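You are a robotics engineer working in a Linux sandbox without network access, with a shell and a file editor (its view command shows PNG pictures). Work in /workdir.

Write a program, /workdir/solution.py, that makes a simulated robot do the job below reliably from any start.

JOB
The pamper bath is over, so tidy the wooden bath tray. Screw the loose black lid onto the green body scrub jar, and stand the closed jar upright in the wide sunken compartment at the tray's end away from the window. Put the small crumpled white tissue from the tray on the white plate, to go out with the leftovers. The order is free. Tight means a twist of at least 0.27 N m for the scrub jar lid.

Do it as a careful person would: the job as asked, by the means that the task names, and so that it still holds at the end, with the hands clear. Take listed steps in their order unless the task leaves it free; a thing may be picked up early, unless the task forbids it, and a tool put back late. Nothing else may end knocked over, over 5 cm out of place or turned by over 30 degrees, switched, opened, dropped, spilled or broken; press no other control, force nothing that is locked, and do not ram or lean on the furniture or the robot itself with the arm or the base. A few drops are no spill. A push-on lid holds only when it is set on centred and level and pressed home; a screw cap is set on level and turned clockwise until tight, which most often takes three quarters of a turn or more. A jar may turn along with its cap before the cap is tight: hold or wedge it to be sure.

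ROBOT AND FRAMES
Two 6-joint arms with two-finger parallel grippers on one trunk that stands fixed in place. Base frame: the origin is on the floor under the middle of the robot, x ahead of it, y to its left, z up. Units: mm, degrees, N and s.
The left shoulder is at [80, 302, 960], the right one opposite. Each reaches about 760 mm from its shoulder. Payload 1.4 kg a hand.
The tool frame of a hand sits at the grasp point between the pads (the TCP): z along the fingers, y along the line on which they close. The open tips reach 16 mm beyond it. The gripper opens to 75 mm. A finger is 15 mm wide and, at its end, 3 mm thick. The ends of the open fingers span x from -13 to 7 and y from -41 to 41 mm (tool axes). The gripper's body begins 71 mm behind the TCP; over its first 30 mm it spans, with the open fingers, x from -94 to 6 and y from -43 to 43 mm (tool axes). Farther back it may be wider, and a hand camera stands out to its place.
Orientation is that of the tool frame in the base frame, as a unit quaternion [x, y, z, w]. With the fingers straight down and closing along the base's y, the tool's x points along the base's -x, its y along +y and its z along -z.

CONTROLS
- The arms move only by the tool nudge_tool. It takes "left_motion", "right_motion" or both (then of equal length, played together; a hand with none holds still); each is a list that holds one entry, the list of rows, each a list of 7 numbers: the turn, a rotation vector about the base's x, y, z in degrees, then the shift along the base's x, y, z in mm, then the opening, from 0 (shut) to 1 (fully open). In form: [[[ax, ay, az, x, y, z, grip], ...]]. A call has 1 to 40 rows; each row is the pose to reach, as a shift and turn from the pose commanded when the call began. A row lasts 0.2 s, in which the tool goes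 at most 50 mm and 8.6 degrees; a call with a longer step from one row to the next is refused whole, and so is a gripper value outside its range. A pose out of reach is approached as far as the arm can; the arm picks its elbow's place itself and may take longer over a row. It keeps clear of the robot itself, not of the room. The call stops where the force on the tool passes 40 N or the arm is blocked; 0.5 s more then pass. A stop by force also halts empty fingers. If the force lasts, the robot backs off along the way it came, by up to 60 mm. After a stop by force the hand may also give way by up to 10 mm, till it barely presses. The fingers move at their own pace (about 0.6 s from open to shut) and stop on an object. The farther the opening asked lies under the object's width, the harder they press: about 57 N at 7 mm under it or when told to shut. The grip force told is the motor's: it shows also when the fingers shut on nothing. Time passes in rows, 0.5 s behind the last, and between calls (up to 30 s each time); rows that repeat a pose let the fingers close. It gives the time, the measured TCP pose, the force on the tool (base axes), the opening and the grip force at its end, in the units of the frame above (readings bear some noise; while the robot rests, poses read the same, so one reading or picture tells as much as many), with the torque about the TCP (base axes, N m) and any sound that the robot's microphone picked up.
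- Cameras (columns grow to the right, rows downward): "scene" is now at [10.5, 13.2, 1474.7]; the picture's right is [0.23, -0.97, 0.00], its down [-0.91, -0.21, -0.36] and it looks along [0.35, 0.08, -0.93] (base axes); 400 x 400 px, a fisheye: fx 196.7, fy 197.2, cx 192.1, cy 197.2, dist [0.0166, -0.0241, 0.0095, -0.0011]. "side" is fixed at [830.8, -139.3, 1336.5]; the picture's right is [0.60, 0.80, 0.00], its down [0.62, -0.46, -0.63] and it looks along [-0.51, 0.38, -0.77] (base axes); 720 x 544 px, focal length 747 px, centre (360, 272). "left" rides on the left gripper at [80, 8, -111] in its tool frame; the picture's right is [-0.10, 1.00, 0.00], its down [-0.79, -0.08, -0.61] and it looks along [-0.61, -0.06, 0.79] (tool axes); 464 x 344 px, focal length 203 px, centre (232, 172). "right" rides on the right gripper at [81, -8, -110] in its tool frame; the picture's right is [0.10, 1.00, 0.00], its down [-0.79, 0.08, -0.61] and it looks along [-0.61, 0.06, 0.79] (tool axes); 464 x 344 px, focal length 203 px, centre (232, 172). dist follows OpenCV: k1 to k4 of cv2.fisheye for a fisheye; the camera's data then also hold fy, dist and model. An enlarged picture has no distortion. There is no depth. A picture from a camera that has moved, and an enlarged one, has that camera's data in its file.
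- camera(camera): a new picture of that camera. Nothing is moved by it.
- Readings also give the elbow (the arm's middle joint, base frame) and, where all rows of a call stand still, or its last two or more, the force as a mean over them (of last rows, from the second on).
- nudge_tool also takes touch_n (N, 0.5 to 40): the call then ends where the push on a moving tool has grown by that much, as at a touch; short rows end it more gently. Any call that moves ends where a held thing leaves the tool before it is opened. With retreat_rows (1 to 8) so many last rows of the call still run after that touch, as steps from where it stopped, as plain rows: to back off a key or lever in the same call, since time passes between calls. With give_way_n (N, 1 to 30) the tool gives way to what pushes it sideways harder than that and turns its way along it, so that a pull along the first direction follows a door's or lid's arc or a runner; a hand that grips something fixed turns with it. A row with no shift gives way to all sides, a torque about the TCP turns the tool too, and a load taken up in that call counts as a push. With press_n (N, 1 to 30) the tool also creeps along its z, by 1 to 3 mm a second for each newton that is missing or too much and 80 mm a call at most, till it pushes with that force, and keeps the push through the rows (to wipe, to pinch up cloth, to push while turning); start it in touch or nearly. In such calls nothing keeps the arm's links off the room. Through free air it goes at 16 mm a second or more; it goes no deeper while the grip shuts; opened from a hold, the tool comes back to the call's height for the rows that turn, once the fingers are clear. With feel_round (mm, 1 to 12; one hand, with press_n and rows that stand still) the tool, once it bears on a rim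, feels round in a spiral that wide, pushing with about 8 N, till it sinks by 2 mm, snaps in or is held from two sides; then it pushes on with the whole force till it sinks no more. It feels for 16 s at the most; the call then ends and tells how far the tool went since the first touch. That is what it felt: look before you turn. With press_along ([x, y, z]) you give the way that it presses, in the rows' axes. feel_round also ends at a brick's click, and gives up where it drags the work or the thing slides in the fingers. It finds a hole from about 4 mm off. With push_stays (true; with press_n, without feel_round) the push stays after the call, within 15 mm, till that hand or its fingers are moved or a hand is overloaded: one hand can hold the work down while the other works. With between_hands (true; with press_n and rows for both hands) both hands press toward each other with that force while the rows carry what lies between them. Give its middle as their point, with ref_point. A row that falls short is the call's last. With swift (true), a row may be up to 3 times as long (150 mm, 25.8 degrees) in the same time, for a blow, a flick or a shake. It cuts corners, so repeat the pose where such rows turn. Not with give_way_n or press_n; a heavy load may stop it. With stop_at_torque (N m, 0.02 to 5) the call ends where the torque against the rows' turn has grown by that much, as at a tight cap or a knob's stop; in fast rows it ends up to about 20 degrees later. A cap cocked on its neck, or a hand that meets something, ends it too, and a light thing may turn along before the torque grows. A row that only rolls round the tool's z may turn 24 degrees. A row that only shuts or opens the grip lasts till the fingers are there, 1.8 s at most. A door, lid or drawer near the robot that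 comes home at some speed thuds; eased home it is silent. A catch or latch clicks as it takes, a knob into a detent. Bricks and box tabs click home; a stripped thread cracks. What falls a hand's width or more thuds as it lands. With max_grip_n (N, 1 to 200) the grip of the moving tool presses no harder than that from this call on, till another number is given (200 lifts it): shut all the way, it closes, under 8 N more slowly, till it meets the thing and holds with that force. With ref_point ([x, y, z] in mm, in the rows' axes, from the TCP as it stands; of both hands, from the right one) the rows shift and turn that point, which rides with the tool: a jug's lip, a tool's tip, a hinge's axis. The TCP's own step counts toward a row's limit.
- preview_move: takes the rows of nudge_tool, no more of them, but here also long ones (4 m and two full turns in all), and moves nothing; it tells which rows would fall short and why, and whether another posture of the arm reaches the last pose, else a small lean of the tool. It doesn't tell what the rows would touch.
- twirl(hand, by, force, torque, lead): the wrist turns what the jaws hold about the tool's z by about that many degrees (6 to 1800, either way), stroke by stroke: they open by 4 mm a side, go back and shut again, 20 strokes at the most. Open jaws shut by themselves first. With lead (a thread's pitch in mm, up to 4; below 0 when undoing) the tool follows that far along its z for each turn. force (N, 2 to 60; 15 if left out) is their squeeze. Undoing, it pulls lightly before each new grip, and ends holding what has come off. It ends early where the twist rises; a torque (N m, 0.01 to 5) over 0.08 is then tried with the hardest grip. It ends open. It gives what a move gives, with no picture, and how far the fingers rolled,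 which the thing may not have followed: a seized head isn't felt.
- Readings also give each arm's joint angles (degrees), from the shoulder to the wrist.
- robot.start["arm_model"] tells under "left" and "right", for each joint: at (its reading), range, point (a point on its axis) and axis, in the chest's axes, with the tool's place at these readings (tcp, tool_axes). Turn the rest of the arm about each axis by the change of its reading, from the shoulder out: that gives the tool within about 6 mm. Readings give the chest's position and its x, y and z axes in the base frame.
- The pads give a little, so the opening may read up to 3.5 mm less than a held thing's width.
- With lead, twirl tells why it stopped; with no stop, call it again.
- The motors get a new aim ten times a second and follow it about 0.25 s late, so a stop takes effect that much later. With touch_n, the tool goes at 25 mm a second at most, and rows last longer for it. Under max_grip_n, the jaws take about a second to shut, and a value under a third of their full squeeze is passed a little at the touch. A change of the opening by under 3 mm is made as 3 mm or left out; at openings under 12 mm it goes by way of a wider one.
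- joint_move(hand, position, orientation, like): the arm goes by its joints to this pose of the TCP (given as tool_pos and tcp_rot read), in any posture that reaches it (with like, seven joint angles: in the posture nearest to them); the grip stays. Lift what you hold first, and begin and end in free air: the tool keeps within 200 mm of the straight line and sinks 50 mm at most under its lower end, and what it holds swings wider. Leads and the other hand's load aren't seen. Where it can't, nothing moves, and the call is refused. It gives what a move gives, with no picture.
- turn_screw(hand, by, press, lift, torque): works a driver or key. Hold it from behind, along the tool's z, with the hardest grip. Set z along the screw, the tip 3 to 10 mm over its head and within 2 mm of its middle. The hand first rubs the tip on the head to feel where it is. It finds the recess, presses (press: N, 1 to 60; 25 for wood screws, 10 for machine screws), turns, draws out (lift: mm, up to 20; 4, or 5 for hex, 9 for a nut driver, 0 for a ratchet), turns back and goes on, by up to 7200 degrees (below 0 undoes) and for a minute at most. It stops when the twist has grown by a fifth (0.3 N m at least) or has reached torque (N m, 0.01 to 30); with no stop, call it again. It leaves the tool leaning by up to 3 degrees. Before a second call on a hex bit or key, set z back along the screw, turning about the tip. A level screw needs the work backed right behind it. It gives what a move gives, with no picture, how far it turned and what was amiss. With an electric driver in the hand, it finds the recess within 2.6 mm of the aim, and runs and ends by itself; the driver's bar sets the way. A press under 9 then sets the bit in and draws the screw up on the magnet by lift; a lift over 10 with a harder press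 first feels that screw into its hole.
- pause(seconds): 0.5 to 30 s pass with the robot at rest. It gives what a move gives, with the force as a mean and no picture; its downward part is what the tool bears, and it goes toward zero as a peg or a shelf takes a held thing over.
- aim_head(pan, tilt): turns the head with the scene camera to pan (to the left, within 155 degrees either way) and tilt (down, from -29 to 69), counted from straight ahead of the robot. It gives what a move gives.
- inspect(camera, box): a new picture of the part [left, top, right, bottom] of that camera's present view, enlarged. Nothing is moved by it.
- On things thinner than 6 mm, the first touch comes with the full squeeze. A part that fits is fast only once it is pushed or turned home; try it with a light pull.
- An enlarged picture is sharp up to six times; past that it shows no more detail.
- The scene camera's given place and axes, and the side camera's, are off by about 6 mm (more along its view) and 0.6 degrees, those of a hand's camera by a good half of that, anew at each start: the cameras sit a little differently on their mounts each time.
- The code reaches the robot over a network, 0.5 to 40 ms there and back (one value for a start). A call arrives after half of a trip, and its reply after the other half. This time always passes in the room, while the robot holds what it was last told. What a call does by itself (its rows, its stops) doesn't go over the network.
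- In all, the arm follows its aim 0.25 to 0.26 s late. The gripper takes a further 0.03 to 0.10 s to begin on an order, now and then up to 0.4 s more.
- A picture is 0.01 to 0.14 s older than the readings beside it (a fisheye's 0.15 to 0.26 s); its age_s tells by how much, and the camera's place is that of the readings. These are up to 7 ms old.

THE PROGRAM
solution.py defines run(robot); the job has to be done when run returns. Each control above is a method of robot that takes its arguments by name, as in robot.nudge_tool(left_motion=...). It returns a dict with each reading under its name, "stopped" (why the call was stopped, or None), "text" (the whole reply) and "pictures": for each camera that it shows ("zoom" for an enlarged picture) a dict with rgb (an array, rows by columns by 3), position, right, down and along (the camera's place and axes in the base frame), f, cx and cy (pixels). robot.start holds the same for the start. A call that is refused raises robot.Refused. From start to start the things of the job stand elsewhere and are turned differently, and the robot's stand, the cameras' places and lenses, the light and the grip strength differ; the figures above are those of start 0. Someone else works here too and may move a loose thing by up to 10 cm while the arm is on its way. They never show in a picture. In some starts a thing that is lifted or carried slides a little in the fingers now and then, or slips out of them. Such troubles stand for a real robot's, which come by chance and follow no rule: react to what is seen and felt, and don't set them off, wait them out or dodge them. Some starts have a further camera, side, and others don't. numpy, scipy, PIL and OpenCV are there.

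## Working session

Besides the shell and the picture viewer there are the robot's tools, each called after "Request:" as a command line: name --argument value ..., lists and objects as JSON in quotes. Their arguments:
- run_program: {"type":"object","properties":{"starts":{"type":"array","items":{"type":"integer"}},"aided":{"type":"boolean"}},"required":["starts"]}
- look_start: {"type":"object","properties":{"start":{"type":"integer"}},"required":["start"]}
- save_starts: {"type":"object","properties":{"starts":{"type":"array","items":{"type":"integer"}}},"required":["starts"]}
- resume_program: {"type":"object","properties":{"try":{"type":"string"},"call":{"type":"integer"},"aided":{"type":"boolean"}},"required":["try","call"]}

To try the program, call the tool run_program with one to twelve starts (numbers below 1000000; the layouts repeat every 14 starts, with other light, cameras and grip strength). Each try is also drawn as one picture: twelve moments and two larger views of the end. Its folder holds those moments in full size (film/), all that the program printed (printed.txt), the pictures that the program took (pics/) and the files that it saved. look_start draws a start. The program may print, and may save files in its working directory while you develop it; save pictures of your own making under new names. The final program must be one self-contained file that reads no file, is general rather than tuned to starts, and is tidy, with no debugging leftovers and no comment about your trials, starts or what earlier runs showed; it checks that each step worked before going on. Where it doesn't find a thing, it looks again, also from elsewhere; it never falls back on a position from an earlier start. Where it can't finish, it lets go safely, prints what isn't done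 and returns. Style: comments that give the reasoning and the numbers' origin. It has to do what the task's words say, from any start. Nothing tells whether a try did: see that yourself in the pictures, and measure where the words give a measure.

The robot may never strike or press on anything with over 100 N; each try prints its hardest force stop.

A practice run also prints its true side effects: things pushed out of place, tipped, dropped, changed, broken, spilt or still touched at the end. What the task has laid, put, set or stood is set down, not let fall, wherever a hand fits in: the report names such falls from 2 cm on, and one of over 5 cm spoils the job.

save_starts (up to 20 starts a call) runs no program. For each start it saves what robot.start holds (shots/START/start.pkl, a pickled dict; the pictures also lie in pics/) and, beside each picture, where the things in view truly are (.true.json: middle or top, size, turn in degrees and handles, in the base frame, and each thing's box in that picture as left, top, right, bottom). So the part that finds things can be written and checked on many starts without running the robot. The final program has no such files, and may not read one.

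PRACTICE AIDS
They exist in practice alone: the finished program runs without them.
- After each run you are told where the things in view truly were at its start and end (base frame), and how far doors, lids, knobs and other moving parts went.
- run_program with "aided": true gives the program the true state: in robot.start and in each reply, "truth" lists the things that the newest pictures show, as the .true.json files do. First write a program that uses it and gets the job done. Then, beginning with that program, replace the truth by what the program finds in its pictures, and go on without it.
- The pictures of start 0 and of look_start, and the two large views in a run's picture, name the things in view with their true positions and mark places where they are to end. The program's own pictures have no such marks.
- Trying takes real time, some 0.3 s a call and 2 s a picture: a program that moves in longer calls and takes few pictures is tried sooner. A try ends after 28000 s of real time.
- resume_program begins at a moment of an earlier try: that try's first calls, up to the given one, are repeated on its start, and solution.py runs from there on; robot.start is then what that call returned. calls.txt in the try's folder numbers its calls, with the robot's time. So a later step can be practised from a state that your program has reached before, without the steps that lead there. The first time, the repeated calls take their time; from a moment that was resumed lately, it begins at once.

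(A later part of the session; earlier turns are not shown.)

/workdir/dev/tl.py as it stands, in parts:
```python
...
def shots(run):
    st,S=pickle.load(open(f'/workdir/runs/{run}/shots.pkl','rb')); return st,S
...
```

Request:
run_program --starts '[37,38,39,40,41,42,43,44]' --aided true

```text
start 37: the program ran to its end; ended at 276 s after 150 calls; force stops 0; side effects: none; picture: runs/052_start37/film.png
truly, at the start (base frame, mm): body scrub jar middle [399.0, 199.0, 629.0], turned 70.0 degrees; bath tray's end compartment top [368.0, 99.0, 570.0], turned -45.0 degrees; crumpled tissue middle [594.0, 436.0, 604.0], turned -15.0 degrees; snack plate middle [573.0, 273.0, 598.0], turned -45.0 degrees; scrub jar lid middle [481.0, 141.0, 595.0], turned -45.0 degrees; crumpled wrapper middle [560.0, 399.0, 599.0], turned -35.0 degrees; orange slice middle [651.0, 404.0, 733.0], turned -52.0 degrees; cheese slice middle [606.0, 235.0, 606.0], turned -33.0 degrees; cheese slice middle [605.0, 236.0, 602.0], turned -38.0 degrees; wine glass middle [662.0, 416.0, 697.0], turned -45.0 degrees; lime slice middle [662.0, 416.0, 721.0], turned -50.0 degrees; orange slice middle [672.0, 426.0, 722.0], turned -44.0 degrees; chocolate bar middle [621.0, 306.0, 604.0], turned -56.0 degrees; bath tray middle [590.0, 321.0, 580.0], turned -45.0 degrees
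truly, at the end (base frame, mm): body scrub jar middle [367.0, 97.0, 611.0], turned -21.0 degrees; bath tray's end compartment top [368.0, 99.0, 570.0], turned -45.0 degrees; crumpled tissue middle [553.0, 285.0, 609.0], turned 6.0 degrees; snack plate middle [573.0, 273.0, 598.0], turned -45.0 degrees; crumpled wrapper middle [560.0, 399.0, 599.0], turned -35.0 degrees; orange slice middle [651.0, 404.0, 733.0], turned -52.0 degrees; wine glass middle [662.0, 416.0, 697.0], turned -45.0 degrees; lime slice middle [662.0, 416.0, 721.0], turned -50.0 degrees; scrub jar lid middle [367.0, 97.0, 647.0], turned -44.0 degrees; orange slice middle [672.0, 426.0, 722.0], turned -44.0 degrees
truly, parts that move: wire book rest turns from 0 (shut) to 35 (open) degrees: -0 at the start, -0 to -0 on the way, -0 at the end

start 38: the program ran to its end; ended at 479 s after 138 calls; force stops 0; side effects: scrub jar tipped; picture: runs/052_start38/film.png
truly, at the start (base frame, mm): body scrub jar middle [468.0, 123.0, 629.0], turned -49.0 degrees; bath tray's end compartment top [438.0, 28.0, 570.0], turned -45.0 degrees; crumpled tissue middle [665.0, 365.0, 604.0], turned -15.0 degrees; snack plate middle [643.0, 203.0, 598.0], turned -45.0 degrees; crumpled wrapper middle [631.0, 328.0, 599.0], turned -35.0 degrees; orange slice middle [722.0, 334.0, 733.0], turned -51.0 degrees; wine glass middle [732.0, 345.0, 697.0], turned -45.0 degrees; lime slice middle [733.0, 346.0, 721.0], turned -50.0 degrees; orange slice middle [743.0, 355.0, 722.0], turned -44.0 degrees; bath tray middle [660.0, 251.0, 580.0], turned -45.0 degrees; chocolate bar middle [691.0, 235.0, 604.0], turned -56.0 degrees; scrub jar lid middle [552.0, 71.0, 595.0], turned -45.0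 degrees; cheese slice middle [677.0, 165.0, 606.0], turned -33.0 degrees; cheese slice middle [675.0, 166.0, 602.0], turned -38.0 degrees
truly, at the end (base frame, mm): body scrub jar middle [419.0, 38.0, 615.0], turned -45.0 degrees; bath tray's end compartment top [438.0, 28.0, 570.0], turned -45.0 degrees; crumpled tissue middle [642.0, 218.0, 607.0], turned -49.0 degrees; snack plate middle [643.0, 203.0, 598.0], turned -45.0 degrees
truly, parts that move: wire book rest turns from 0 (shut) to 35 (open) degrees: -0 at the start, -0 to -0 on the way, -0 at the end

start 39: the program ran to its end; ended at 257 s after 140 calls; force stops 0; side effects: none; picture: runs/052_start39/film.png
truly, at the start (base frame, mm): body scrub jar middle [417.0, 174.0, 629.0], turned 61.0 degrees; bath tray's end compartment top [403.0, 64.0, 570.0], turned -45.0 degrees; crumpled tissue middle [629.0, 400.0, 604.0], turned -15.0 degrees; snack plate middle [608.0, 238.0, 598.0], turned -45.0 degrees; scrub jar lid middle [516.0, 106.0, 595.0], turned -45.0 degrees; crumpled wrapper middle [595.0, 363.0, 599.0], turned -35.0 degrees; orange slice middle [687.0, 369.0, 733.0], turned -52.0 degrees; wine glass middle [697.0, 380.0, 697.0], turned -45.0 degrees; lime slice middle [698.0, 381.0, 721.0], turned -50.0 degrees; orange slice middle [708.0, 390.0, 722.0], turned -44.0 degrees; chocolate bar middle [656.0, 270.0, 604.0], turned -56.0 degrees; bath tray middle [625.0, 286.0, 580.0], turned -45.0 degrees; cheese slice middle [642.0, 200.0, 606.0], turned -33.0 degrees; cheese slice middle [640.0, 201.0, 602.0], turned -38.0 degrees
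truly, at the end (base frame, mm): body scrub jar middle [392.0, 68.0, 611.0], turned -31.0 degrees; bath tray's end compartment top [403.0, 64.0, 570.0], turned -45.0 degrees; crumpled tissue middle [591.0, 248.0, 609.0], turned -5.0 degrees; snack plate middle [608.0, 238.0, 598.0], turned -45.0 degrees; scrub jar lid middle [392.0, 68.0, 647.0], turned -44.0 degrees
truly, parts that move: wire book rest turns from 0 (shut) to 35 (open) degrees: -0 at the start, -0 to -0 on the way, -0 at the end

start 40: the program ran to its end; ended at 263 s after 143 calls; force stops 0; side effects: none; picture: runs/052_start40/film.png
truly, at the start (base frame, mm): body scrub jar middle [438.0, 153.0, 629.0], turned -137.0 degrees; bath tray's end compartment top [403.0, 64.0, 570.0], turned -45.0 degrees; crumpled tissue middle [629.0, 400.0, 604.0], turned -15.0 degrees; snack plate middle [608.0, 238.0, 598.0], turned -45.0 degrees; scrub jar lid middle [516.0, 106.0, 595.0], turned -45.0 degrees; crumpled wrapper middle [595.0, 363.0, 599.0], turned -35.0 degrees; orange slice middle [687.0, 369.0, 733.0], turned -52.0 degrees; wine glass middle [697.0, 380.0, 697.0], turned -45.0 degrees; cheese slice middle [642.0, 200.0, 606.0], turned -33.0 degrees; chocolate bar middle [656.0, 270.0, 604.0], turned -56.0 degrees; cheese slice middle [640.0, 201.0, 602.0], turned -38.0 degrees; bath tray middle [625.0, 286.0, 580.0], turned -45.0 degrees
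truly, at the end (base frame, mm): body scrub jar middle [407.0, 62.0, 611.0], turned 132.0 degrees; bath tray's end compartment top [403.0, 64.0, 570.0], turned -45.0 degrees; crumpled tissue middle [596.0, 242.0, 609.0], turned -5.0 degrees; snack plate middle [608.0, 238.0, 598.0], turned -45.0 degrees; scrub jar lid middle [407.0, 62.0, 647.0], turned -44.0 degrees
truly, parts that move: wire book rest turns from 0 (shut) to 35 (open) degrees: -0 at the start, -0 to -0 on the way, -0 at the end

start 41: the program ran to its end; ended at 296 s after 161 calls; force stops 0; side effects: none; picture: runs/052_start41/film.png
truly, at the start (base frame, mm): body scrub jar middle [391.0, 205.0, 629.0], turned 22.0 degrees; bath tray's end compartment top [368.0, 99.0, 570.0], turned -45.0 degrees; crumpled tissue middle [594.0, 436.0, 604.0], turned -15.0 degrees; snack plate middle [573.0, 273.0, 598.0], turned -45.0 degrees; orange slice middle [651.0, 405.0, 733.0], turned -51.0 degrees; wine glass middle [662.0, 416.0, 697.0], turned -45.0 degrees; lime slice middle [662.0, 417.0, 721.0], turned -50.0 degrees; crumpled wrapper middle [560.0, 399.0, 599.0], turned -35.0 degrees; scrub jar lid middle [481.0, 142.0, 595.0], turned -45.0 degrees; orange slice middle [672.0, 426.0, 722.0], turned -44.0 degrees; chocolate bar middle [621.0, 306.0, 604.0], turned -56.0 degrees; bath tray middle [590.0, 321.0, 580.0], turned -45.0 degrees
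truly, at the end (base frame, mm): body scrub jar middle [361.0, 103.0, 611.0], turned -72.0 degrees; bath tray's end compartment top [368.0, 99.0, 570.0], turned -45.0 degrees; crumpled tissue middle [548.0, 292.0, 609.0], turned -1.0 degrees; snack plate middle [573.0, 273.0, 598.0], turned -45.0 degrees; crumpled wrapper middle [560.0, 399.0, 599.0], turned -35.0 degrees; orange slice middle [651.0, 405.0, 733.0], turned -51.0 degrees; wine glass middle [662.0, 416.0, 697.0], turned -45.0 degrees; lime slice middle [662.0, 417.0, 721.0], turned -50.0 degrees; scrub jar lid middle [361.0, 103.0, 648.0], turned -41.0 degrees; orange slice middle [672.0, 426.0, 722.0], turned -44.0 degrees
truly, parts that move: wire book rest turns from 0 (shut) to 35 (open) degrees: -0 at the start, -0 to -0 on the way, -0 at the end

start 42: the program ran to its end; ended at 258 s after 141 calls; force stops 0; side effects: none; picture: runs/052_start42/film.png
truly, at the start (base frame, mm): body scrub jar middle [399.0, 214.0, 629.0], turned -152.0 degrees; bath tray's end compartment top [368.0, 99.0, 570.0], turned -45.0 degrees; crumpled tissue middle [594.0, 436.0, 604.0], turned -15.0 degrees; snack plate middle [573.0, 273.0, 598.0], turned -45.0 degrees; orange slice middle [651.0, 404.0, 733.0], turned -52.0 degrees; crumpled wrapper middle [560.0, 399.0, 599.0], turned -35.0 degrees; wine glass middle [662.0, 416.0, 697.0], turned -45.0 degrees; lime slice middle [662.0, 416.0, 721.0], turned -50.0 degrees; orange slice middle [672.0, 426.0, 722.0], turned -44.0 degrees; scrub jar lid middle [481.0, 141.0, 595.0], turned -45.0 degrees; chocolate bar middle [621.0, 306.0, 604.0], turned -56.0 degrees; bath tray middle [590.0, 321.0, 580.0], turned -45.0 degrees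; cheese slice middle [606.0, 235.0, 606.0], turned -33.0 degrees; cheese slice middle [605.0, 236.0, 602.0], turned -38.0 degrees; soap bar middle [752.0, 397.0, 610.0], turned -48.0 degrees; soap dish middle [752.0, 397.0, 593.0], turned -48.0 degrees
truly, at the end (base frame, mm): body scrub jar middle [373.0, 92.0, 611.0], turned 117.0 degrees; bath tray's end compartment top [368.0, 99.0, 570.0], turned -45.0 degrees; crumpled tissue middle [557.0, 277.0, 609.0], turned -28.0 degrees; snack plate middle [573.0, 273.0, 598.0], turned -45.0 degrees; crumpled wrapper middle [560.0, 399.0, 599.0], turned -35.0 degrees; orange slice middle [651.0, 404.0, 733.0], turned -52.0 degrees; scrub jar lid middle [373.0, 92.0, 647.0], turned -46.0 degrees; wine glass middle [662.0, 416.0, 697.0], turned -45.0 degrees
truly, parts that move: wire book rest turns from 0 (shut) to 35 (open) degrees: -0 at the start, -0 to -0 on the way, -0 at the end

start 43: the program ran to its end; ended at 262 s after 143 calls; force stops 0; side effects: none; picture: runs/052_start43/film.png
truly, at the start (base frame, mm): body scrub jar middle [399.0, 194.0, 629.0], turned -128.0 degrees; bath tray's end compartment top [368.0, 99.0, 570.0], turned -45.0 degrees; crumpled tissue middle [594.0, 436.0, 604.0], turned -15.0 degrees; snack plate middle [573.0, 273.0, 598.0], turned -45.0 degrees; scrub jar lid middle [481.0, 142.0, 595.0], turned -45.0 degrees; orange slice middle [651.0, 405.0, 733.0], turned -51.0 degrees; crumpled wrapper middle [560.0, 399.0, 599.0], turned -35.0 degrees; wine glass middle [662.0, 416.0, 697.0], turned -45.0 degrees; lime slice middle [662.0, 417.0, 721.0], turned -50.0 degrees; orange slice middle [672.0, 426.0, 722.0], turned -44.0 degrees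; chocolate bar middle [621.0, 306.0, 604.0], turned -56.0 degrees; cheese slice middle [606.0, 235.0, 606.0], turned -33.0 degrees; cheese slice middle [605.0, 236.0, 602.0], turned -38.0 degrees; bath tray middle [590.0, 321.0, 580.0], turned -45.0 degrees
truly, at the end (base frame, mm): body scrub jar middle [370.0, 98.0, 611.0], turned 144.0 degrees; bath tray's end compartment top [368.0, 99.0, 570.0], turned -45.0 degrees; crumpled tissue middle [556.0, 281.0, 609.0], turned -5.0 degrees; snack plate middle [573.0, 273.0, 598.0], turned -45.0 degrees; crumpled wrapper middle [560.0, 399.0, 599.0], turned -35.0 degrees; orange slice middle [651.0, 405.0, 733.0], turned -51.0 degrees; scrub jar lid middle [370.0, 98.0, 647.0], turned -43.0 degrees; wine glass middle [662.0, 416.0, 697.0], turned -45.0 degrees; lime slice middle [662.0, 417.0, 721.0], turned -50.0 degrees; orange slice middle [672.0, 426.0, 722.0], turned -44.0 degrees
truly, parts that move: wire book rest turns from 0 (shut) to 35 (open) degrees: -0 at the start, -0 to -0 on the way, -0 at the end

start 44: the program ran to its end; ended at 259 s after 140 calls; force stops 0; side effects: none; picture: runs/052_start44/film.png
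truly, at the start (base frame, mm): body scrub jar middle [387.0, 204.0, 629.0], turned 30.0 degrees; bath tray's end compartment top [368.0, 99.0, 570.0], turned -45.0 degrees; crumpled tissue middle [594.0, 436.0, 604.0], turned -15.0 degrees; snack plate middle [573.0, 273.0, 598.0], turned -45.0 degrees; scrub jar lid middle [481.0, 141.0, 595.0], turned -45.0 degrees; crumpled wrapper middle [560.0, 399.0, 599.0], turned -35.0 degrees; orange slice middle [651.0, 404.0, 733.0], turned -52.0 degrees; cheese slice middle [606.0, 235.0, 606.0], turned -33.0 degrees; cheese slice middle [605.0, 236.0, 602.0], turned -38.0 degrees; wine glass middle [662.0, 416.0, 697.0], turned -45.0 degrees; lime slice middle [662.0, 416.0, 721.0], turned -50.0 degrees; chocolate bar middle [621.0, 306.0, 604.0], turned -56.0 degrees; orange slice middle [672.0, 426.0, 722.0], turned -44.0 degrees; bath tray middle [590.0, 321.0, 580.0], turned -45.0 degrees
truly, at the end (base frame, mm): body scrub jar middle [369.0, 100.0, 611.0], turned -62.0 degrees; bath tray's end compartment top [368.0, 99.0, 570.0], turned -45.0 degrees; crumpled tissue middle [561.0, 280.0, 609.0], turned -10.0 degrees; snack plate middle [573.0, 273.0, 598.0], turned -45.0 degrees; crumpled wrapper middle [560.0, 399.0, 599.0], turned -35.0 degrees; orange slice middle [651.0, 404.0, 733.0], turned -52.0 degrees; wine glass middle [662.0, 416.0, 697.0], turned -45.0 degrees; lime slice middle [662.0, 416.0, 721.0], turned -50.0 degrees
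truly, parts that move: wire book rest turns from 0 (shut) to 35 (open) degrees: -0 at the start, -0 to -0 on the way, -0 at the end
```

```bash
cd /workdir; grep -E "Trouble|Done|Not done|STOP|TEXT|CRASH|is tight" runs/052_*/printed.txt | cut -c1-230; echo; cat runs/052_start38/printed.txt | cut -c1-220 | head -120
```

```text
runs/052_start37/printed.txt:0.11 0.00 h46 | 0.10 -0.11 h37 | 0.15 -0.05 h28 | 0.14 -0.09 h19 | 0.14 -0.07 h9 | 0.13 -0.04 h-0 | 0.19 -0.09 h-10 | 0.31 -0.14 h-19 | 0.30 -0.13 h-22 | 0.37 -0.18 h-25 | 0.31 -0.23 h-28 | 0.50 -0.33 
runs/052_start37/printed.txt:Done: closing the scrub jar and standing it in the end compartment.
runs/052_start37/printed.txt:Done: putting the tissue on the plate.
runs/052_start38/printed.txt:   STOP 22 work>stand_jar>swing_jar>settle>go>follow>track>send stopped in row 10 (left hand): the held thing left the tool; the commanded pose is now the
runs/052_start38/printed.txt:Trouble: stopped in row 10 (left hand): the held thing left the tool; the commanded pose is now the measured one.
runs/052_start38/printed.txt:Trouble: the jar is not in sight.
runs/052_start38/printed.txt:Trouble: the jar is not in sight.
runs/052_start38/printed.txt:Trouble: the jar is not in sight.
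runs/052_start38/printed.txt:Trouble: the jar is not in sight.
runs/052_start38/printed.txt:Trouble: the jar is not in sight.
runs/052_start38/printed.txt:Not done: closing the scrub jar and standing it in the end compartment.
runs/052_start38/printed.txt:Done: putting the tissue on the plate.
runs/052_start39/printed.txt:0.13 -0.06 h46 | 0.15 -0.06 h37 | 0.09 -0.01 h28 | 0.09 -0.04 h19 | 0.19 -0.11 h11 | 0.33 -0.16 h2 | 0.40 -0.20 h-1 | 0.45 -0.26 h-3 | 0.47 -0.32 h-6 | 0.50 -0.36 h-9 | 0.55 -0.34 h-12 | 0.54 -0.40 h-1
runs/052_start39/printed.txt:Done: closing the scrub jar and standing it in the end compartment.
runs/052_start39/printed.txt:Done: putting the tissue on the plate.
runs/052_start40/printed.txt:0.10 -0.04 h46 | 0.09 -0.06 h38 | 0.12 -0.08 h29 | 0.16 -0.06 h20 | 0.15 -0.04 h11 | 0.16 0.01 h2 | 0.23 -0.11 h-7 | 0.38 -0.25 h-16 | 0.43 -0.29 h-18 | 0.52 -0.29 h-21 | 0.59 -0.37 h-24 | 0.60 -0.39 h
runs/052_start40/printed.txt:Done: closing the scrub jar and standing it in the end compartment.
runs/052_start40/printed.txt:Done: putting the tissue on the plate.
runs/052_start41/printed.txt:   STOP 20 work>take_jar>lift_jar>go>follow>track>send stopped in row 8 (left hand): the held thing left the tool; the commanded pose is now the 
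runs/052_start41/printed.txt:Trouble: stopped in row 8 (left hand): the held thing left the tool; the commanded pose is now the measured one.
runs/052_start41/printed.txt:0.09 -0.05 h45 | 0.10 -0.02 h37 | 0.13 -0.04 h28 | 0.14 -0.07 h19 | 0.35 -0.19 h11 | 0.40 -0.24 h8 | 0.47 -0.24 h6 | 0.48 -0.32 h3 | 0.53 -0.37 h0 | 0.61 -0.41 h-3 | The lid is tight: 0.61 N m in the t
runs/052_start41/printed.txt:Done: closing the scrub jar and standing it in the end compartment.
runs/052_start41/printed.txt:Done: putting the tissue on the plate.
runs/052_start42/printed.txt:0.13 -0.02 h45 | 0.10 -0.06 h36 | 0.14 -0.05 h28 | 0.14 -0.06 h19 | 0.19 -0.07 h10 | 0.36 -0.15 h3 | 0.43 -0.23 h-0 | 0.48 -0.24 h-3 | 0.48 -0.30 h-5 | 0.56 -0.32 h-8 | 0.59 -0.37 h-11 | 0.58 -0.40 h-1
runs/052_start42/printed.txt:Done: closing the scrub jar and standing it in the end compartment.
runs/052_start42/printed.txt:Done: putting the tissue on the plate.
runs/052_start43/printed.txt:0.07 -0.03 h46 | 0.14 -0.01 h38 | 0.16 0.01 h29 | 0.20 -0.04 h20 | 0.14 -0.09 h10 | 0.13 -0.02 h1 | 0.16 0.01 h-9 | 0.33 -0.16 h-17 | 0.41 -0.26 h-20 | 0.46 -0.29 h-23 | 0.44 -0.26 h-26 | 0.51 -0.27 h-
runs/052_start43/printed.txt:Done: closing the scrub jar and standing it in the end compartment.
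runs/052_start43/printed.txt:Done: putting the tissue on the plate.
runs/052_start44/printed.txt:0.10 -0.09 h46 | 0.14 -0.03 h37 | 0.14 -0.01 h28 | 0.12 -0.07 h18 | 0.16 -0.06 h9 | 0.13 -0.06 h-0 | 0.17 -0.05 h-10 | 0.16 -0.06 h-20 | 0.28 -0.13 h-29 | 0.36 -0.17 h-32 | 0.42 -0.23 h-35 | 0.43 -0.32
runs/052_start44/printed.txt:Done: closing the scrub jar and standing it in the end compartment.
runs/052_start44/printed.txt:Done: putting the tissue on the plate.

/workdir/runs/052_start38
     find_label [-46.  175.9 588. ] 0.61
     find_lid [ 48.2 195.2 602. ] 0.78
     find_tissue [-79.3 478.1 604. ] 0.81
  [0] c8 overlook L [  9.  190.1 769. ] h-44 w75.0 | jar [-46.3 176.8 629. ] t0 lid [ 49.9 199.4 595. ] t0
     corr [ 2.3  2.7 -2.1] [-11.6   2.5  -4.1] m0.94
  [1] c10 see_jar L [-56.8 174.9 714.2] h-44 w75.0 | jar [-46.3 176.8 629. ] t0 lid [ 49.9 199.4 595. ] t0
     corr [ 0.2  0.  -0.4] [-0.9 -2.1  1.2] m0.91
  [2] c11 see_jar L [-56.  172.7 715.4] h-45 w75.0 | jar [-46.3 176.8 629. ] t0 lid [ 49.9 199.4 595. ] t0
     find_jar [-46.2 172.8 587.1] [-0.8  2.1] 0.65
  [3] c15 take_jar L [-47.9 174.2 694.2] h-44 w75.0 | jar [-46.3 176.8 629. ] t0 lid [ 49.9 199.4 595. ] t0
     find_mouth [-47.4 174.1 670.2] 0.65
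  [4] c21 lift_jar>see_held_jar L [-46.6 173.5 694.4] h-45 w66.6 | jar [-48.4 176.1 648. ] t0 lid [ 49.9 199.4 595. ] t0
     fit_label dev [ 1.  -1.3 -2.6] [0.3 1.4] 0.70
   STOP 22 work>stand_jar>swing_jar>settle>go>follow>track>send stopped in row 10 (left hand): the held thing left the tool; the commanded pose is now the
Trouble: stopped in row 10 (left hand): the held thing left the tool; the commanded pose is now the measured one.
     find_plate [ 19.9 353.  604.8] 0.92
     find_label [-23.3  92.3 588. ] 0.31
     find_label [-18.4  98.1 570. ] 0.30
     find_lid [ 48.8 195.8 602. ] 0.80
     find_tissue [-79.1 478.  604. ] 0.81
  [5] c28 overlook L [  9.4 191.3 769.5] h-44 w74.7 | jar [-20.8  82.1 615. ] t73 lid [ 49.9 199.4 595. ] t0
     corr [ 2.3  3.  -2.3] [-10.4   2.2  -3.3] m0.95
  [6] c30 see_jar L [-28.4  97.7 714.7] h-44 w74.7 | jar [-20.8  82.1 615. ] t73 lid [ 49.9 199.4 595. ] t0
     corr [ 1.  -0.8  0.1] [ 0.7  2.7 -1.3] m0.92
  [7] c31 see_jar L [-29.8 100.1 713.3] h-44 w74.7 | jar [-20.8  82.1 615. ] t73 lid [ 49.9 199.4 595. ] t0
     find_jar [ -7.7  87.5 562.4] [-6.8 22.7] 0.35
  [8] c33 see_jar L [-10.4  87.9 715.9] h-44 w74.7 | jar [-20.8  82.1 615. ] t73 lid [ 49.9 199.4 595. ] t0
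     corr [ 0.3 -0.4  0.1] [0.9 0.  0.3] m0.94
  [9] c34 see_jar L [ -9.8  88.6 716.2] h-44 w74.7 | jar [-20.8  82.1 615. ] t73 lid [ 49.9 199.4 595. ] t0
     find_jar [ -5.8  87.4 564.4] [-15.3 -15.7] 0.38
  [10] c36 see_jar L [-53.6 200.1 715.6] h-44 w74.7 | jar [-20.8  82.1 615. ] t73 lid [ 49.9 199.4 595. ] t0
     corr [-1.3  1.  -0.5] [-3.5 -4.   3.3] m0.84
  [11] c37 see_jar L [-53.3 194.8 718.9] h-45 w74.7 | jar [-20.8  82.1 615. ] t73 lid [ 49.9 199.4 595. ] t0
     find_jar [-42.9 135.9 572.2] [ 19.2 -18.5] 0.36
  [12] c39 see_jar L [ 35.1 199.3 714.8] h-44 w74.7 | jar [-20.8  82.1 615. ] t73 lid [ 49.9 199.4 595. ] t0
     corr [ 0.  -0.1  0.2] [ 1.3  3.6 -2.4] m0.91
  [13] c40 see_jar L [ 33.5 202.8 712.5] h-44 w74.7 | jar [-20.8  82.1 615. ] t73 lid [ 49.9 199.4 595. ] t0
     find_jar [ 44.9 229.2 598.7] [-26.5  -2.7] 0.32
Trouble: the jar is not in sight.
     find_plate [ 19.9 353.6 604.8] 0.92
     find_label [-23.5  92.5 588. ] 0.31
     find_label [-18.4  98.4 570. ] 0.30
     find_lid [ 48.5 196.  602. ] 0.81
     find_tissue [-79.4 477.9 604. ] 0.81
  [14] c46 overlook L [  8.8 190.8 772.2] h-44 w74.7 | jar [-20.8  82.1 615. ] t73 lid [ 49.9 199.4 595. ] t0
     corr [ 2.3  3.2 -2.4] [-9.5  4.1 -2.6] m0.95
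  [15] c48 see_jar L [-29.1  98.9 713.9] h-44 w74.7 | jar [-20.8  82.1 615. ] t73 lid [ 49.9 199.4 595. ] t0
     corr [ 1.1 -0.9  0.2] [-0.4  1.2 -0.5] m0.94
  [16] c49 see_jar L [-30.2  99.5 713.4] h-44 w74.7 | jar [-20.8  82.1 615. ] t73 lid [ 49.9 199.4 595. ] t0
     find_jar [  4.2  89.9 530.7] [-11.9  11.9] 0.39
  [17] c51 see_jar L [-10.7  88.7 714.3] h-44 w74.7 | jar [-20.8  82.1 615. ] t73 lid [ 49.9 199.4 595. ] t0
     corr [ 0.2 -0.2  0. ] [0.9 0.2 0.3] m0.88
  [18] c52 see_jar L [-10.3  89.5 714.6] h-44 w74.7 | jar [-20.8  82.1 615. ] t73 lid [ 49.9 199.4 595. ] t0
     find_jar [ -1.6  89.3 549.6] [-15.2 -16.9] 0.39
  [19] c54 see_jar L [-52.9 199.4 714.9] h-44 w74.7 | jar [-20.8  82.1 615. ] t73 lid [ 49.9 199.4 595. ] t0
     corr [-1.2  0.9 -0.5] [-3.1 -3.2  1.9] m0.88
  [20] c55 see_jar L [-52.9 194.9 716.8] h-45 w74.7 | jar [-20.8  82.1 615. ] t73 lid [ 49.9 199.4 595. ] t0
     find_jar [-30.9 109.5 580.8] [-8.3 24.4] 0.37
  [21] c57 see_jar L [ 34.4 201.2 716.2] h-44 w74.7 | jar [-20.8  82.1 615. ] t73 lid [ 49.9 199.4 595. ] t0
     corr [-0.  -0.1  0.2] [ 2.1  3.  -2. ] m0.93
  [22] c58 see_jar L [ 33.8 204.8 714.3] h-44 w74.7 | jar [-20.8  82.1 615. ] t73 lid [ 49.9 199.4 595. ] t0
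     find_jar [ 71.4 202.4 585. ] [-22.6  -0. ] 0.31
Trouble: the jar is not in sight.
     find_plate [ 19.8 353.6 604.8] 0.92
     find_label [-23.5  89.3 588. ] 0.34
     find_label [-18.7  95.4 570. ] 0.32
     find_lid [ 48.3 196.  602. ] 0.80
     find_tissue [-79.3 478.  604. ] 0.81
  [23] c64 overlook L [  8.5 189.7 769.9] h-44 w74.7 | jar [-20.8  82.1 615. ] t73 lid [ 49.9 199.4 595. ] t0
     corr [ 2.4  3.  -2.3] [-10.9   2.3  -3.5] m0.95
  [24] c66 see_jar L [-27.5  96.9 715.8] h-44 w74.7 | jar [-20.8  82.1 615. ] t73 lid [ 49.9 199.4 595. ] t0
     corr [ 0.9 -0.7  0. ] [ 1.1  2.  -0.9] m0.92
  [25] c67 see_jar L [-28.1  99.1 714.9] h-44 w74.7 | jar [-20.8  82.1 615. ] t73 lid [ 49.9 199.4 595. ] t0
     find_jar [  4.1  91.1 535. ] [-12.6  10.9] 0.40
  [26] c69 see_jar L [-10.7  87.3 713.7] h-44 w74.7 | jar [-20.8  82.1 615. ] t73 lid [ 49.9 199.4 595. ] t0
     corr [ 0.3 -0.4  0.1] [ 1.3  0.1 -0.1] m0.93
  [27] c70 see_jar L [ -9.9  88.2 713.6] h-44 w74.7 | jar [-20.8  82.1 615. ] t73 lid [ 49.9 199.4 595. ] t0
     find_jar [-19.4  78.4 580.7] [2.3 2.1] 0.37
  [28] c72 see_jar L [-56.8 200.4 716.6] h-44 w74.7 | jar [-20.8  82.1 615. ] t73 lid [ 49.9 199.4 595. ] t0
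     corr [-1.4  1.1 -0.5] [-4.4 -4.   2.8] m0.86
  [29] c73 see_jar L [-57.1 194.5 719.3] h-45 w74.7 | jar [-20.8  82.1 615. ] t73 lid [ 49.9 199.4 595. ] t0
     find_jar [-44.2 119.4 617.8] [14.7  2.2] 0.40
  [30] c75 see_jar L [ 36.4 201.  715.4] h-44 w74.7 | jar [-20.8  82.1 615. ] t73 lid [ 49.9 199.4 595. ] t0
     corr [ 0.  -0.1  0.2] [ 2.2  4.  -1.9] m0.92
  [31] c76 see_jar L [ 35.2 205.4 713.4] h-44 w74.7 | jar [-20.8  82.1 615. ] t73 lid [ 49.9 199.4 595. ] t0
     find_jar [ 41.3 190.2 582.1] [19.2  9.5] 0.32
Trouble: the jar is not in sight.
     find_plate [ 19.9 353.6 604.8] 0.92
     find_label [-23.2  90.7 588. ] 0.30
     find_label [-18.5  97.7 570. ] 0.29
     find_lid [ 48.7 195.8 602. ] 0.78
     find_tissue [-79.1 478.1 604. ] 0.81
  [32] c82 overlook L [  9.3 190.1 769.1] h-44 w74.7 | jar [-20.8  82.1 615. ] t73 lid [ 49.9 199.4 595. ] t0
     corr [ 2.3  3.  -2.3] [-10.7   2.4  -3.2] m0.94
  [33] c84 see_jar L [-28.4  98.3 716. ] h-44 w74.7 | jar [-20.8  82.1 615. ] t73 lid [ 49.9 199.4 595. ] t0
     corr [ 0.9 -0.8  0.1] [ 0.8  2.1 -1.2] m0.94
  [34] c85 see_jar L [-29.3 100.5 714.8] h-44 w74.7 | jar [-20.8  82.1 615. ] t73 lid [ 49.9 199.4 595. ] t0
     find_jar [-29.6  69.5 575.1] [20. 14.] 0.36
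  [35] c87 see_jar L [-10.8  87.8 714. ] h-44 w74.7 | jar [-20.8  82.1 615. ] t73 lid [ 49.9 199.4 595. ] t0
     corr [ 0.3 -0.4  0.1] [ 1.3 -0.1  0.7] m0.90
  [36] c88 see_jar L [ -9.8  88.7 714.6] h-44 w74.7 | jar [-20.8  82.1 615. ] t73 lid [ 49.9 199.4 595. ] t0
     find_jar [-14.2  80.5 569.1] [-19.9  -3.2] 0.41
  [37] c90 see_jar L [-55.4 201.  716. ] h-44 w74.7 | jar [-20.8  82.1 615. ] t73 lid [ 49.9 199.4 595. ] t0
     corr [-1.2  1.2 -0.6] [-3.8 -3.7  2.4] m0.86
  [38] c91 see_jar L [-55.5 195.8 718.4] h-45 w74.7 | jar [-20.8  82.1 615. ] t73 lid [ 49.9 199.4 595. ] t0
     find_jar [-26.6 119.2 616.4] [-22.5 -12. ] 0.37
  [39] c93 see_jar L [ 35.9 199.9 713.8] h-44 w74.7 | jar [-20.8  82.1 615. ] t73 lid [ 49.9 199.4 595. ] t0
     corr [ 0.1 -0.1  0.2] [ 1.8  3.9 -2.2] m0.92
  [40] c94 see_jar L [ 34.5 203.9 711.6] h-44 w74.7 | jar [-20.8  82.1 615. ] t73 lid [ 49.9 199.4 595. ] t0
     find_jar [ 42.1 111.7 585.7] [-3.5  6.3] 0.33
Trouble: the jar is not in sight.
     find_plate [ 20.1 353.5 604.8] 0.92
     find_label [-23.   90.9 588. ] 0.30
     find_lid [-15.   65.7 602. ] 0.83
     find_tissue [-79.1 478.1 604. ] 0.80
  [41] c100 overlook L [  7.6 190.8 771. ] h-44 w74.7 | jar [-20.8  82.1 615. ] t73 lid [ 49.9 199.4 595. ] t0
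     corr [ 2.4  3.1 -2.3] [-10.2   2.3  -2.8] m0.94
  [42] c102 see_jar L [ -9.3  89.1 715. ] h-44 w74.7 | jar [-20.8  82.1 615. ] t73 lid [ 49.9 199.4 595. ] t0
     corr [ 1.1 -0.9  0.1] [ 0.7  3.1 -1.2] m0.93
```

View /workdir/runs/052_start38/film.png

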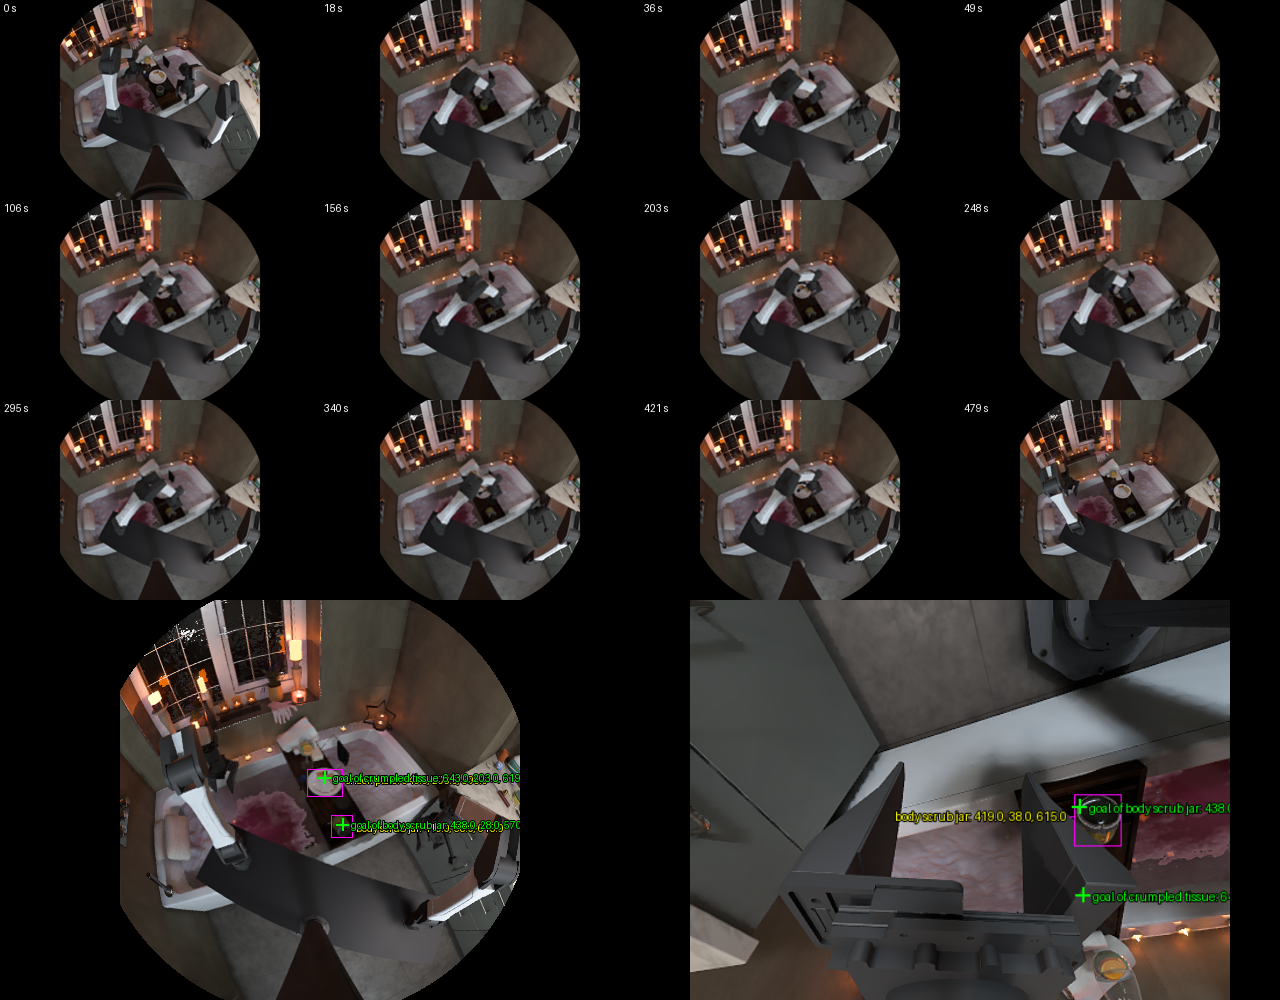

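```bash
cd /workdir; cat dev/sv.py dev/tl.py; cd dev; python3 sv.py 052_start38 3 5 6 7 9 11 13; grep -n "truth\|tilt" -m3 ../runs/052_start38/calls.txt | head; sed -n 18,26p ../runs/052_start38/calls.txt | cut -c1-200
```

```text
from tl import *
# sv.py run cols i j k ... : shows shots with the tray outline
st,S=shots(sys.argv[1]); ims=[]
for i in map(int,sys.argv[3:]):
    A,v,tray,b,tru=shot(st,S,i); im=show(v); dots(im,v,tray.outline(v.eye)[0]); dots(im,v,b['plate']+ring(PLATE_RADIUS))
    im=cv2.resize(im,(464,344)); cv2.putText(im,f"{i} {S[i]['where']}",(3,12),0,.45,(0,255,255)); ims.append(im)
grid(ims,int(sys.argv[2]))
# offline harness: loads src into one namespace
import glob,pickle,time,sys
for f in sorted(glob.glob('/workdir/src/*.py')): exec(compile(open(f).read(),f,'exec'))
np.set_printoptions(precision=1,suppress=True,linewidth=170)
STARTS=(5,22,7,0,34,11); S2=np.sqrt(.5)
class FakeRobot:
    def __init__(s,st): s.start=st
def loadlog(s,run='024'):
    st,log=pickle.load(open(f'/workdir/runs/{run}_start{s}/log.pkl','rb'))
    T={t['name']:t for t in st['truth']}
    k=round((T["bath tray's end compartment"]['top'][0]-368)/35.36)
    c=np.array([589.8+35.36*k,320.8-35.36*k,0])
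    return st,log,T,c
def show(view,g=0.5): return np.ascontiguousarray((255*(view.rgb/255)**g).astype(np.uint8)[...,::-1])
def dots(im,view,P,col=(0,255,0),sc=1):
    for u,v in view.project(np.asarray(P,float).reshape(-1,3)):
        u=(u+.5)*sc-.5; v=(v+.5)*sc-.5
        if 0<=u<im.shape[1]-1 and 0<=v<im.shape[0]-1:
            if sc>1: cv2.circle(im,(int(round(u)),int(round(v))),1,col,-1)
            else: im[int(round(v)),int(round(u))]=col
def big(view,sc=2,g=0.5): return cv2.resize(show(view,g),None,fx=sc,fy=sc,interpolation=cv2.INTER_CUBIC)
def grid(ims,cols,f='/workdir/v.png'):
    ims=list(ims)
    while len(ims)%cols: ims.append(np.zeros_like(ims[0]))
    cv2.imwrite(f,np.vstack([np.hstack(ims[i:i+cols]) for i in range(0,len(ims),cols)]))
def shots(run):
    st,S=pickle.load(open(f'/workdir/runs/{run}/shots.pkl','rb')); return st,S
def shot(st,S,i):
    d=S[i]; A=Arm(FakeRobot(st),d['arm']['side']); A.__dict__.update(d['arm']); A.reply=d['reply']; v=View(d['picture'],A)
    for part in hand_shape(A.read('grip_width')): v.hide(A.to_world(part))
    tray=Tray(*d['tray']); T=d['truth']; c=np.array(T["bath tray's end compartment"]['top']); k=round((c[0]-368)/35.36)
    tt=Tray(np.array([589.8+35.36*k,320.8-35.36*k,0])-402.8*level(45),45)
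    return A,v,tray,d['bench'],(lambda n: tray.point(*tt.local(np.array(T[n]['centre']))))
18 27.0 s nudge_tool
19 27.9 s nudge_tool
20 30.1 s nudge_tool
21 30.1 s inspect
22 32.7 s nudge_tool
23 36.1 s nudge_tool
24 41.1 s nudge_tool
25 42.1 s aim_head
26 42.1 s inspect
```

View /workdir/v.png

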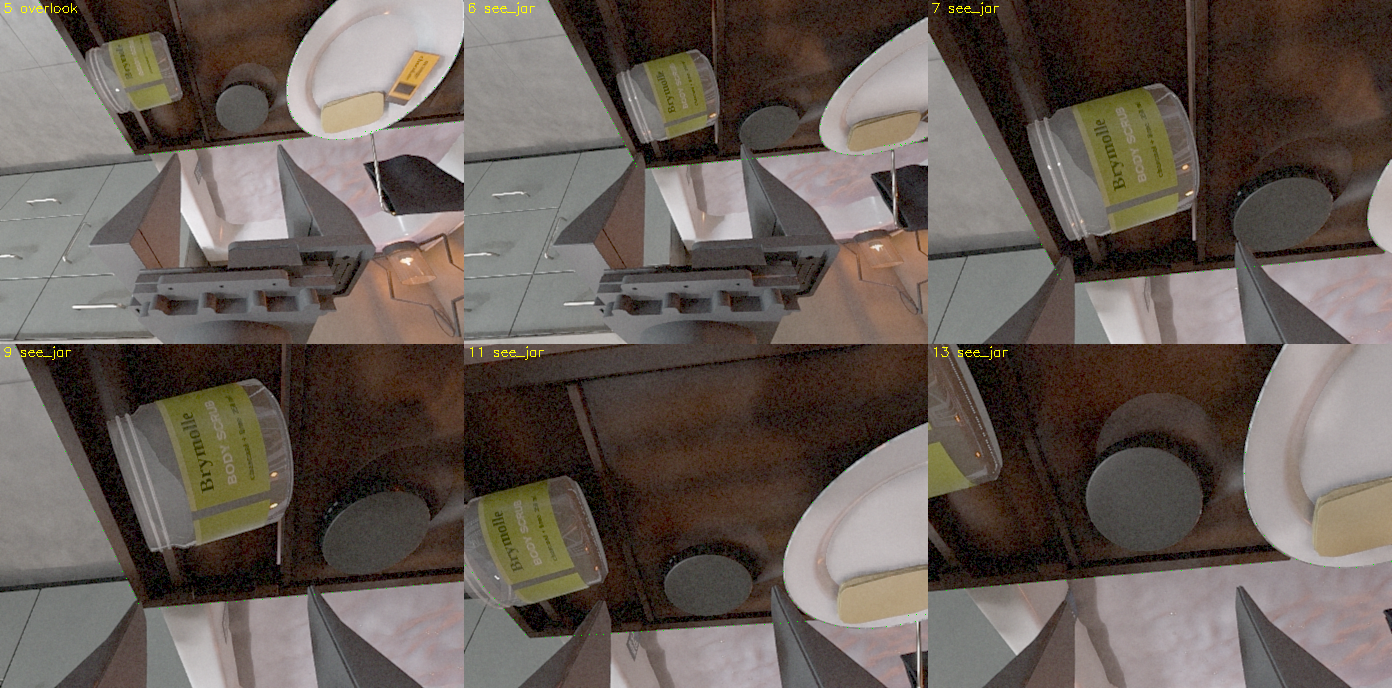

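```bash
cd /workdir/dev; python3 - <<'E'
from tl import *
st,S=shots('052_start38')
print(S[7]['truth']['body scrub jar'])
print(S[0]['truth']['body scrub jar'])
print(st['arm_model']['left']['range'])
E
cat ../runs/052_start38/printed.txt | grep -c .; for r in $(grep -l "left the tool" ../runs/*/printed.txt); do echo $r $(grep -m2 "left the tool" $r | grep -v inject| cut -c1-110); done | grep -v "txt$"
```

```text
{'name': 'body scrub jar', 'centre': [419.0, 38.0, 615.0], 'size': [74.0, 72.0, 82.0], 'yaw': -45.0, 'tilt': 73, 'foot_top_z': [569.0, 662.0]}
{'name': 'body scrub jar', 'centre': [468.0, 123.0, 629.0], 'size': [74.0, 72.0, 82.0], 'yaw': -49.0, 'tilt': 0, 'foot_top_z': [588.0, 670.0]}
[[-148.0, 173.0], [-88.0, 118.0], [0.0, 0.0], [2.0, 175.0], [-88.0, 88.0], [2.0, 178.0], [-118.0, 118.0]]
157
../runs/040_start4315/printed.txt STOP nudge_tool stopped in row 9 (left hand): the held thing left the tool; the commanded pose is now the m <run_path>.Trouble: the left arm was stopped: stopped in row 9 (left hand): the held thing left the tool; the
../runs/042_start18/printed.txt STOP 21 work>take_jar>lift_jar>go>follow>send stopped in row 8 (left hand): the held thing left the tool; t Trouble: the left arm was stopped: stopped in row 8 (left hand): the held thing left the tool; the commanded p
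../runs/049_start29/printed.txt STOP 23 work>take_jar>lift_jar>go>follow>track>send stopped in row 6 (left hand): the held thing left the t Trouble: stopped in row 6 (left hand): the held thing left the tool; the commanded pose is now the measured on
../runs/052_start38/printed.txt STOP 22 work>stand_jar>swing_jar>settle>go>follow>track>send stopped in row 10 (left hand): the held thing Trouble: stopped in row 10 (left hand): the held thing left the tool; the commanded pose is now the measured o
../runs/052_start41/printed.txt STOP 20 work>take_jar>lift_jar>go>follow>track>send stopped in row 8 (left hand): the held thing left the t Trouble: stopped in row 8 (left hand): the held thing left the tool; the commanded pose is now the measured on
```

```bash
cd /workdir/dev; cat z20.py; grep -E "^\s+\[[0-9]+\]" ../runs/049_start33/printed.txt | cut -c1-150 | sed -n 14,34p; python3 sv.py 049_start33 3 $(grep -E "see_jar" ../runs/049_start33/printed.txt | grep -E " t(7|8|9)[0-9] lid" | sed -E 's/^ *\[([0-9]+)\].*/\1/' | head -6)
```

```text
from tl import *
from multiprocessing import Pool
import z18
D=z18.D
def one(k):
    run,i,cap,t,c,g,v,tray=D[k]; t0=time.time()
    (bot,ax,cp),m=find_jar(v,g)
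    return np.r_[cap,t,cp,angle(ax),m*100,tray.axes@(bot+41*ax-c),time.time()-t0]
if __name__=='__main__':
  with Pool(2) as p: R=np.array(p.map(one,range(len(D))))
  for cap in (0,1):
    C=R[(R[:,0]==cap)&(R[:,1]<=2)]; print('cap',cap,len(C)); print(np.percentile(C[:,2:],(0,50,100),axis=0))
  print(R[R[:,1]>2])
  for run in [d.split('/')[-1] for r in ('042','045','049') for d in sorted(glob.glob(f'/workdir/runs/{r}_start*'))]:
    st,S=shots(run)
    for i,s in enumerate(S):
        if s['where']=='take_lid_on_jar':
            A,v,tray,b,tru=shot(st,S,i); l=tru('scrub jar lid')+7*UP
            (top,ax),m=fit_raised_lid(v,l+[2,-3,3],UP); (bot,a2),m2=fit_closed_jar(v,l+[2,-3,3]-85*UP,UP,(16,16,12))
            print(run,i,s['truth']['scrub jar lid']['tilt'],l[2],tray.axes@(top-l),round(angle(ax)),round(m,2),'|',tray.axes@(bot+85*a2-l),round(angle(a2)),round(m2,2))
  [13] c51 put_lid>see_held_lid L [ 33.6  88.2 691. ] h-45 w73.7 | jar [  3.2  87.7 611. ] t0 lid [ 44.9  87.  680. ] t0
  [14] c52 put_lid L [ 33.6  88.2 691. ] h-45 w73.7 | jar [  3.2  87.7 611. ] t0 lid [ 44.9  87.  680. ] t0
  [15] c58 put_lid>see_held_lid L [ -0.   87.9 661.7] h-45 w73.7 | jar [ 11.7  89.1 612. ] t1 lid [ 12.4  88.4 651. ] t2
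  [16] c64 lift_jar>see_held_jar L [  7.9 104.  695.4] h-146 w73.7 | jar [ 11.   96.9 646. ] t0 lid [ 11.   96.9 683. ] t0
  [17] c75 overlook L [ 12.4 196.1 771.7] h-45 w75.0 | jar [-72.4  79.9 616. ] t71 lid [-91.5  50.9 628. ] t71
  [18] c77 see_jar L [-69.2 108.4 717. ] h-45 w75.0 | jar [-72.4  79.9 616. ] t71 lid [-91.5  50.9 628. ] t71
  [19] c78 see_jar L [-72.8 104.7 718.2] h-45 w75.0 | jar [-72.4  79.9 616. ] t71 lid [-91.5  50.9 628. ] t71
  [20] c80 see_jar L [-11.9  88.5 714.1] h-45 w75.0 | jar [-72.4  79.9 616. ] t71 lid [-91.5  50.9 628. ] t71
  [21] c81 see_jar L [-11.1  87.9 712.8] h-45 w75.0 | jar [-72.4  79.9 616. ] t71 lid [-91.5  50.9 628. ] t71
  [22] c83 see_jar L [-55.  199.  715.7] h-45 w75.0 | jar [-72.4  79.9 616. ] t71 lid [-91.5  50.9 628. ] t71
  [23] c84 see_jar L [-53.3 199.1 716.5] h-46 w75.0 | jar [-72.4  79.9 616. ] t71 lid [-91.5  50.9 628. ] t71
  [24] c86 see_jar L [ 37.  201.5 714.4] h-45 w75.0 | jar [-72.4  79.9 616. ] t71 lid [-91.5  50.9 628. ] t71
  [25] c87 see_jar L [ 36.8 204.5 713.2] h-44 w75.0 | jar [-72.4  79.9 616. ] t71 lid [-91.5  50.9 628. ] t71
  [26] c93 overlook L [ 10.7 189.7 771.2] h-45 w75.0 | jar [-72.4  79.9 616. ] t71 lid [-91.5  50.9 628. ] t71
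  [27] c95 see_jar L [-73.1  99.3 716.4] h-45 w75.0 | jar [-72.4  79.9 616. ] t71 lid [-91.5  50.9 628. ] t71
  [28] c96 see_jar L [-76.7  94.7 717.2] h-45 w75.0 | jar [-72.4  79.9 616. ] t71 lid [-91.5  50.9 628. ] t71
  [29] c98 see_jar L [-10.6  87.5 715.5] h-45 w75.0 | jar [-72.4  79.9 616. ] t71 lid [-91.5  50.9 628. ] t71
  [30] c99 see_jar L [-10.2  87.5 714.4] h-45 w75.0 | jar [-72.4  79.9 616. ] t71 lid [-91.5  50.9 628. ] t71
  [31] c101 see_jar L [-54.8 198.3 716.2] h-45 w75.0 | jar [-72.4  79.9 616. ] t71 lid [-91.5  50.9 628. ] t71
  [32] c102 see_jar L [-53.1 198.3 717. ] h-46 w75.0 | jar [-72.4  79.9 616. ] t71 lid [-91.5  50.9 628. ] t71
  [33] c104 see_jar L [ 37.  202.6 715.1] h-45 w75.0 | jar [-72.4  79.9 616. ] t71 lid [-91.5  50.9 628. ] t71
```

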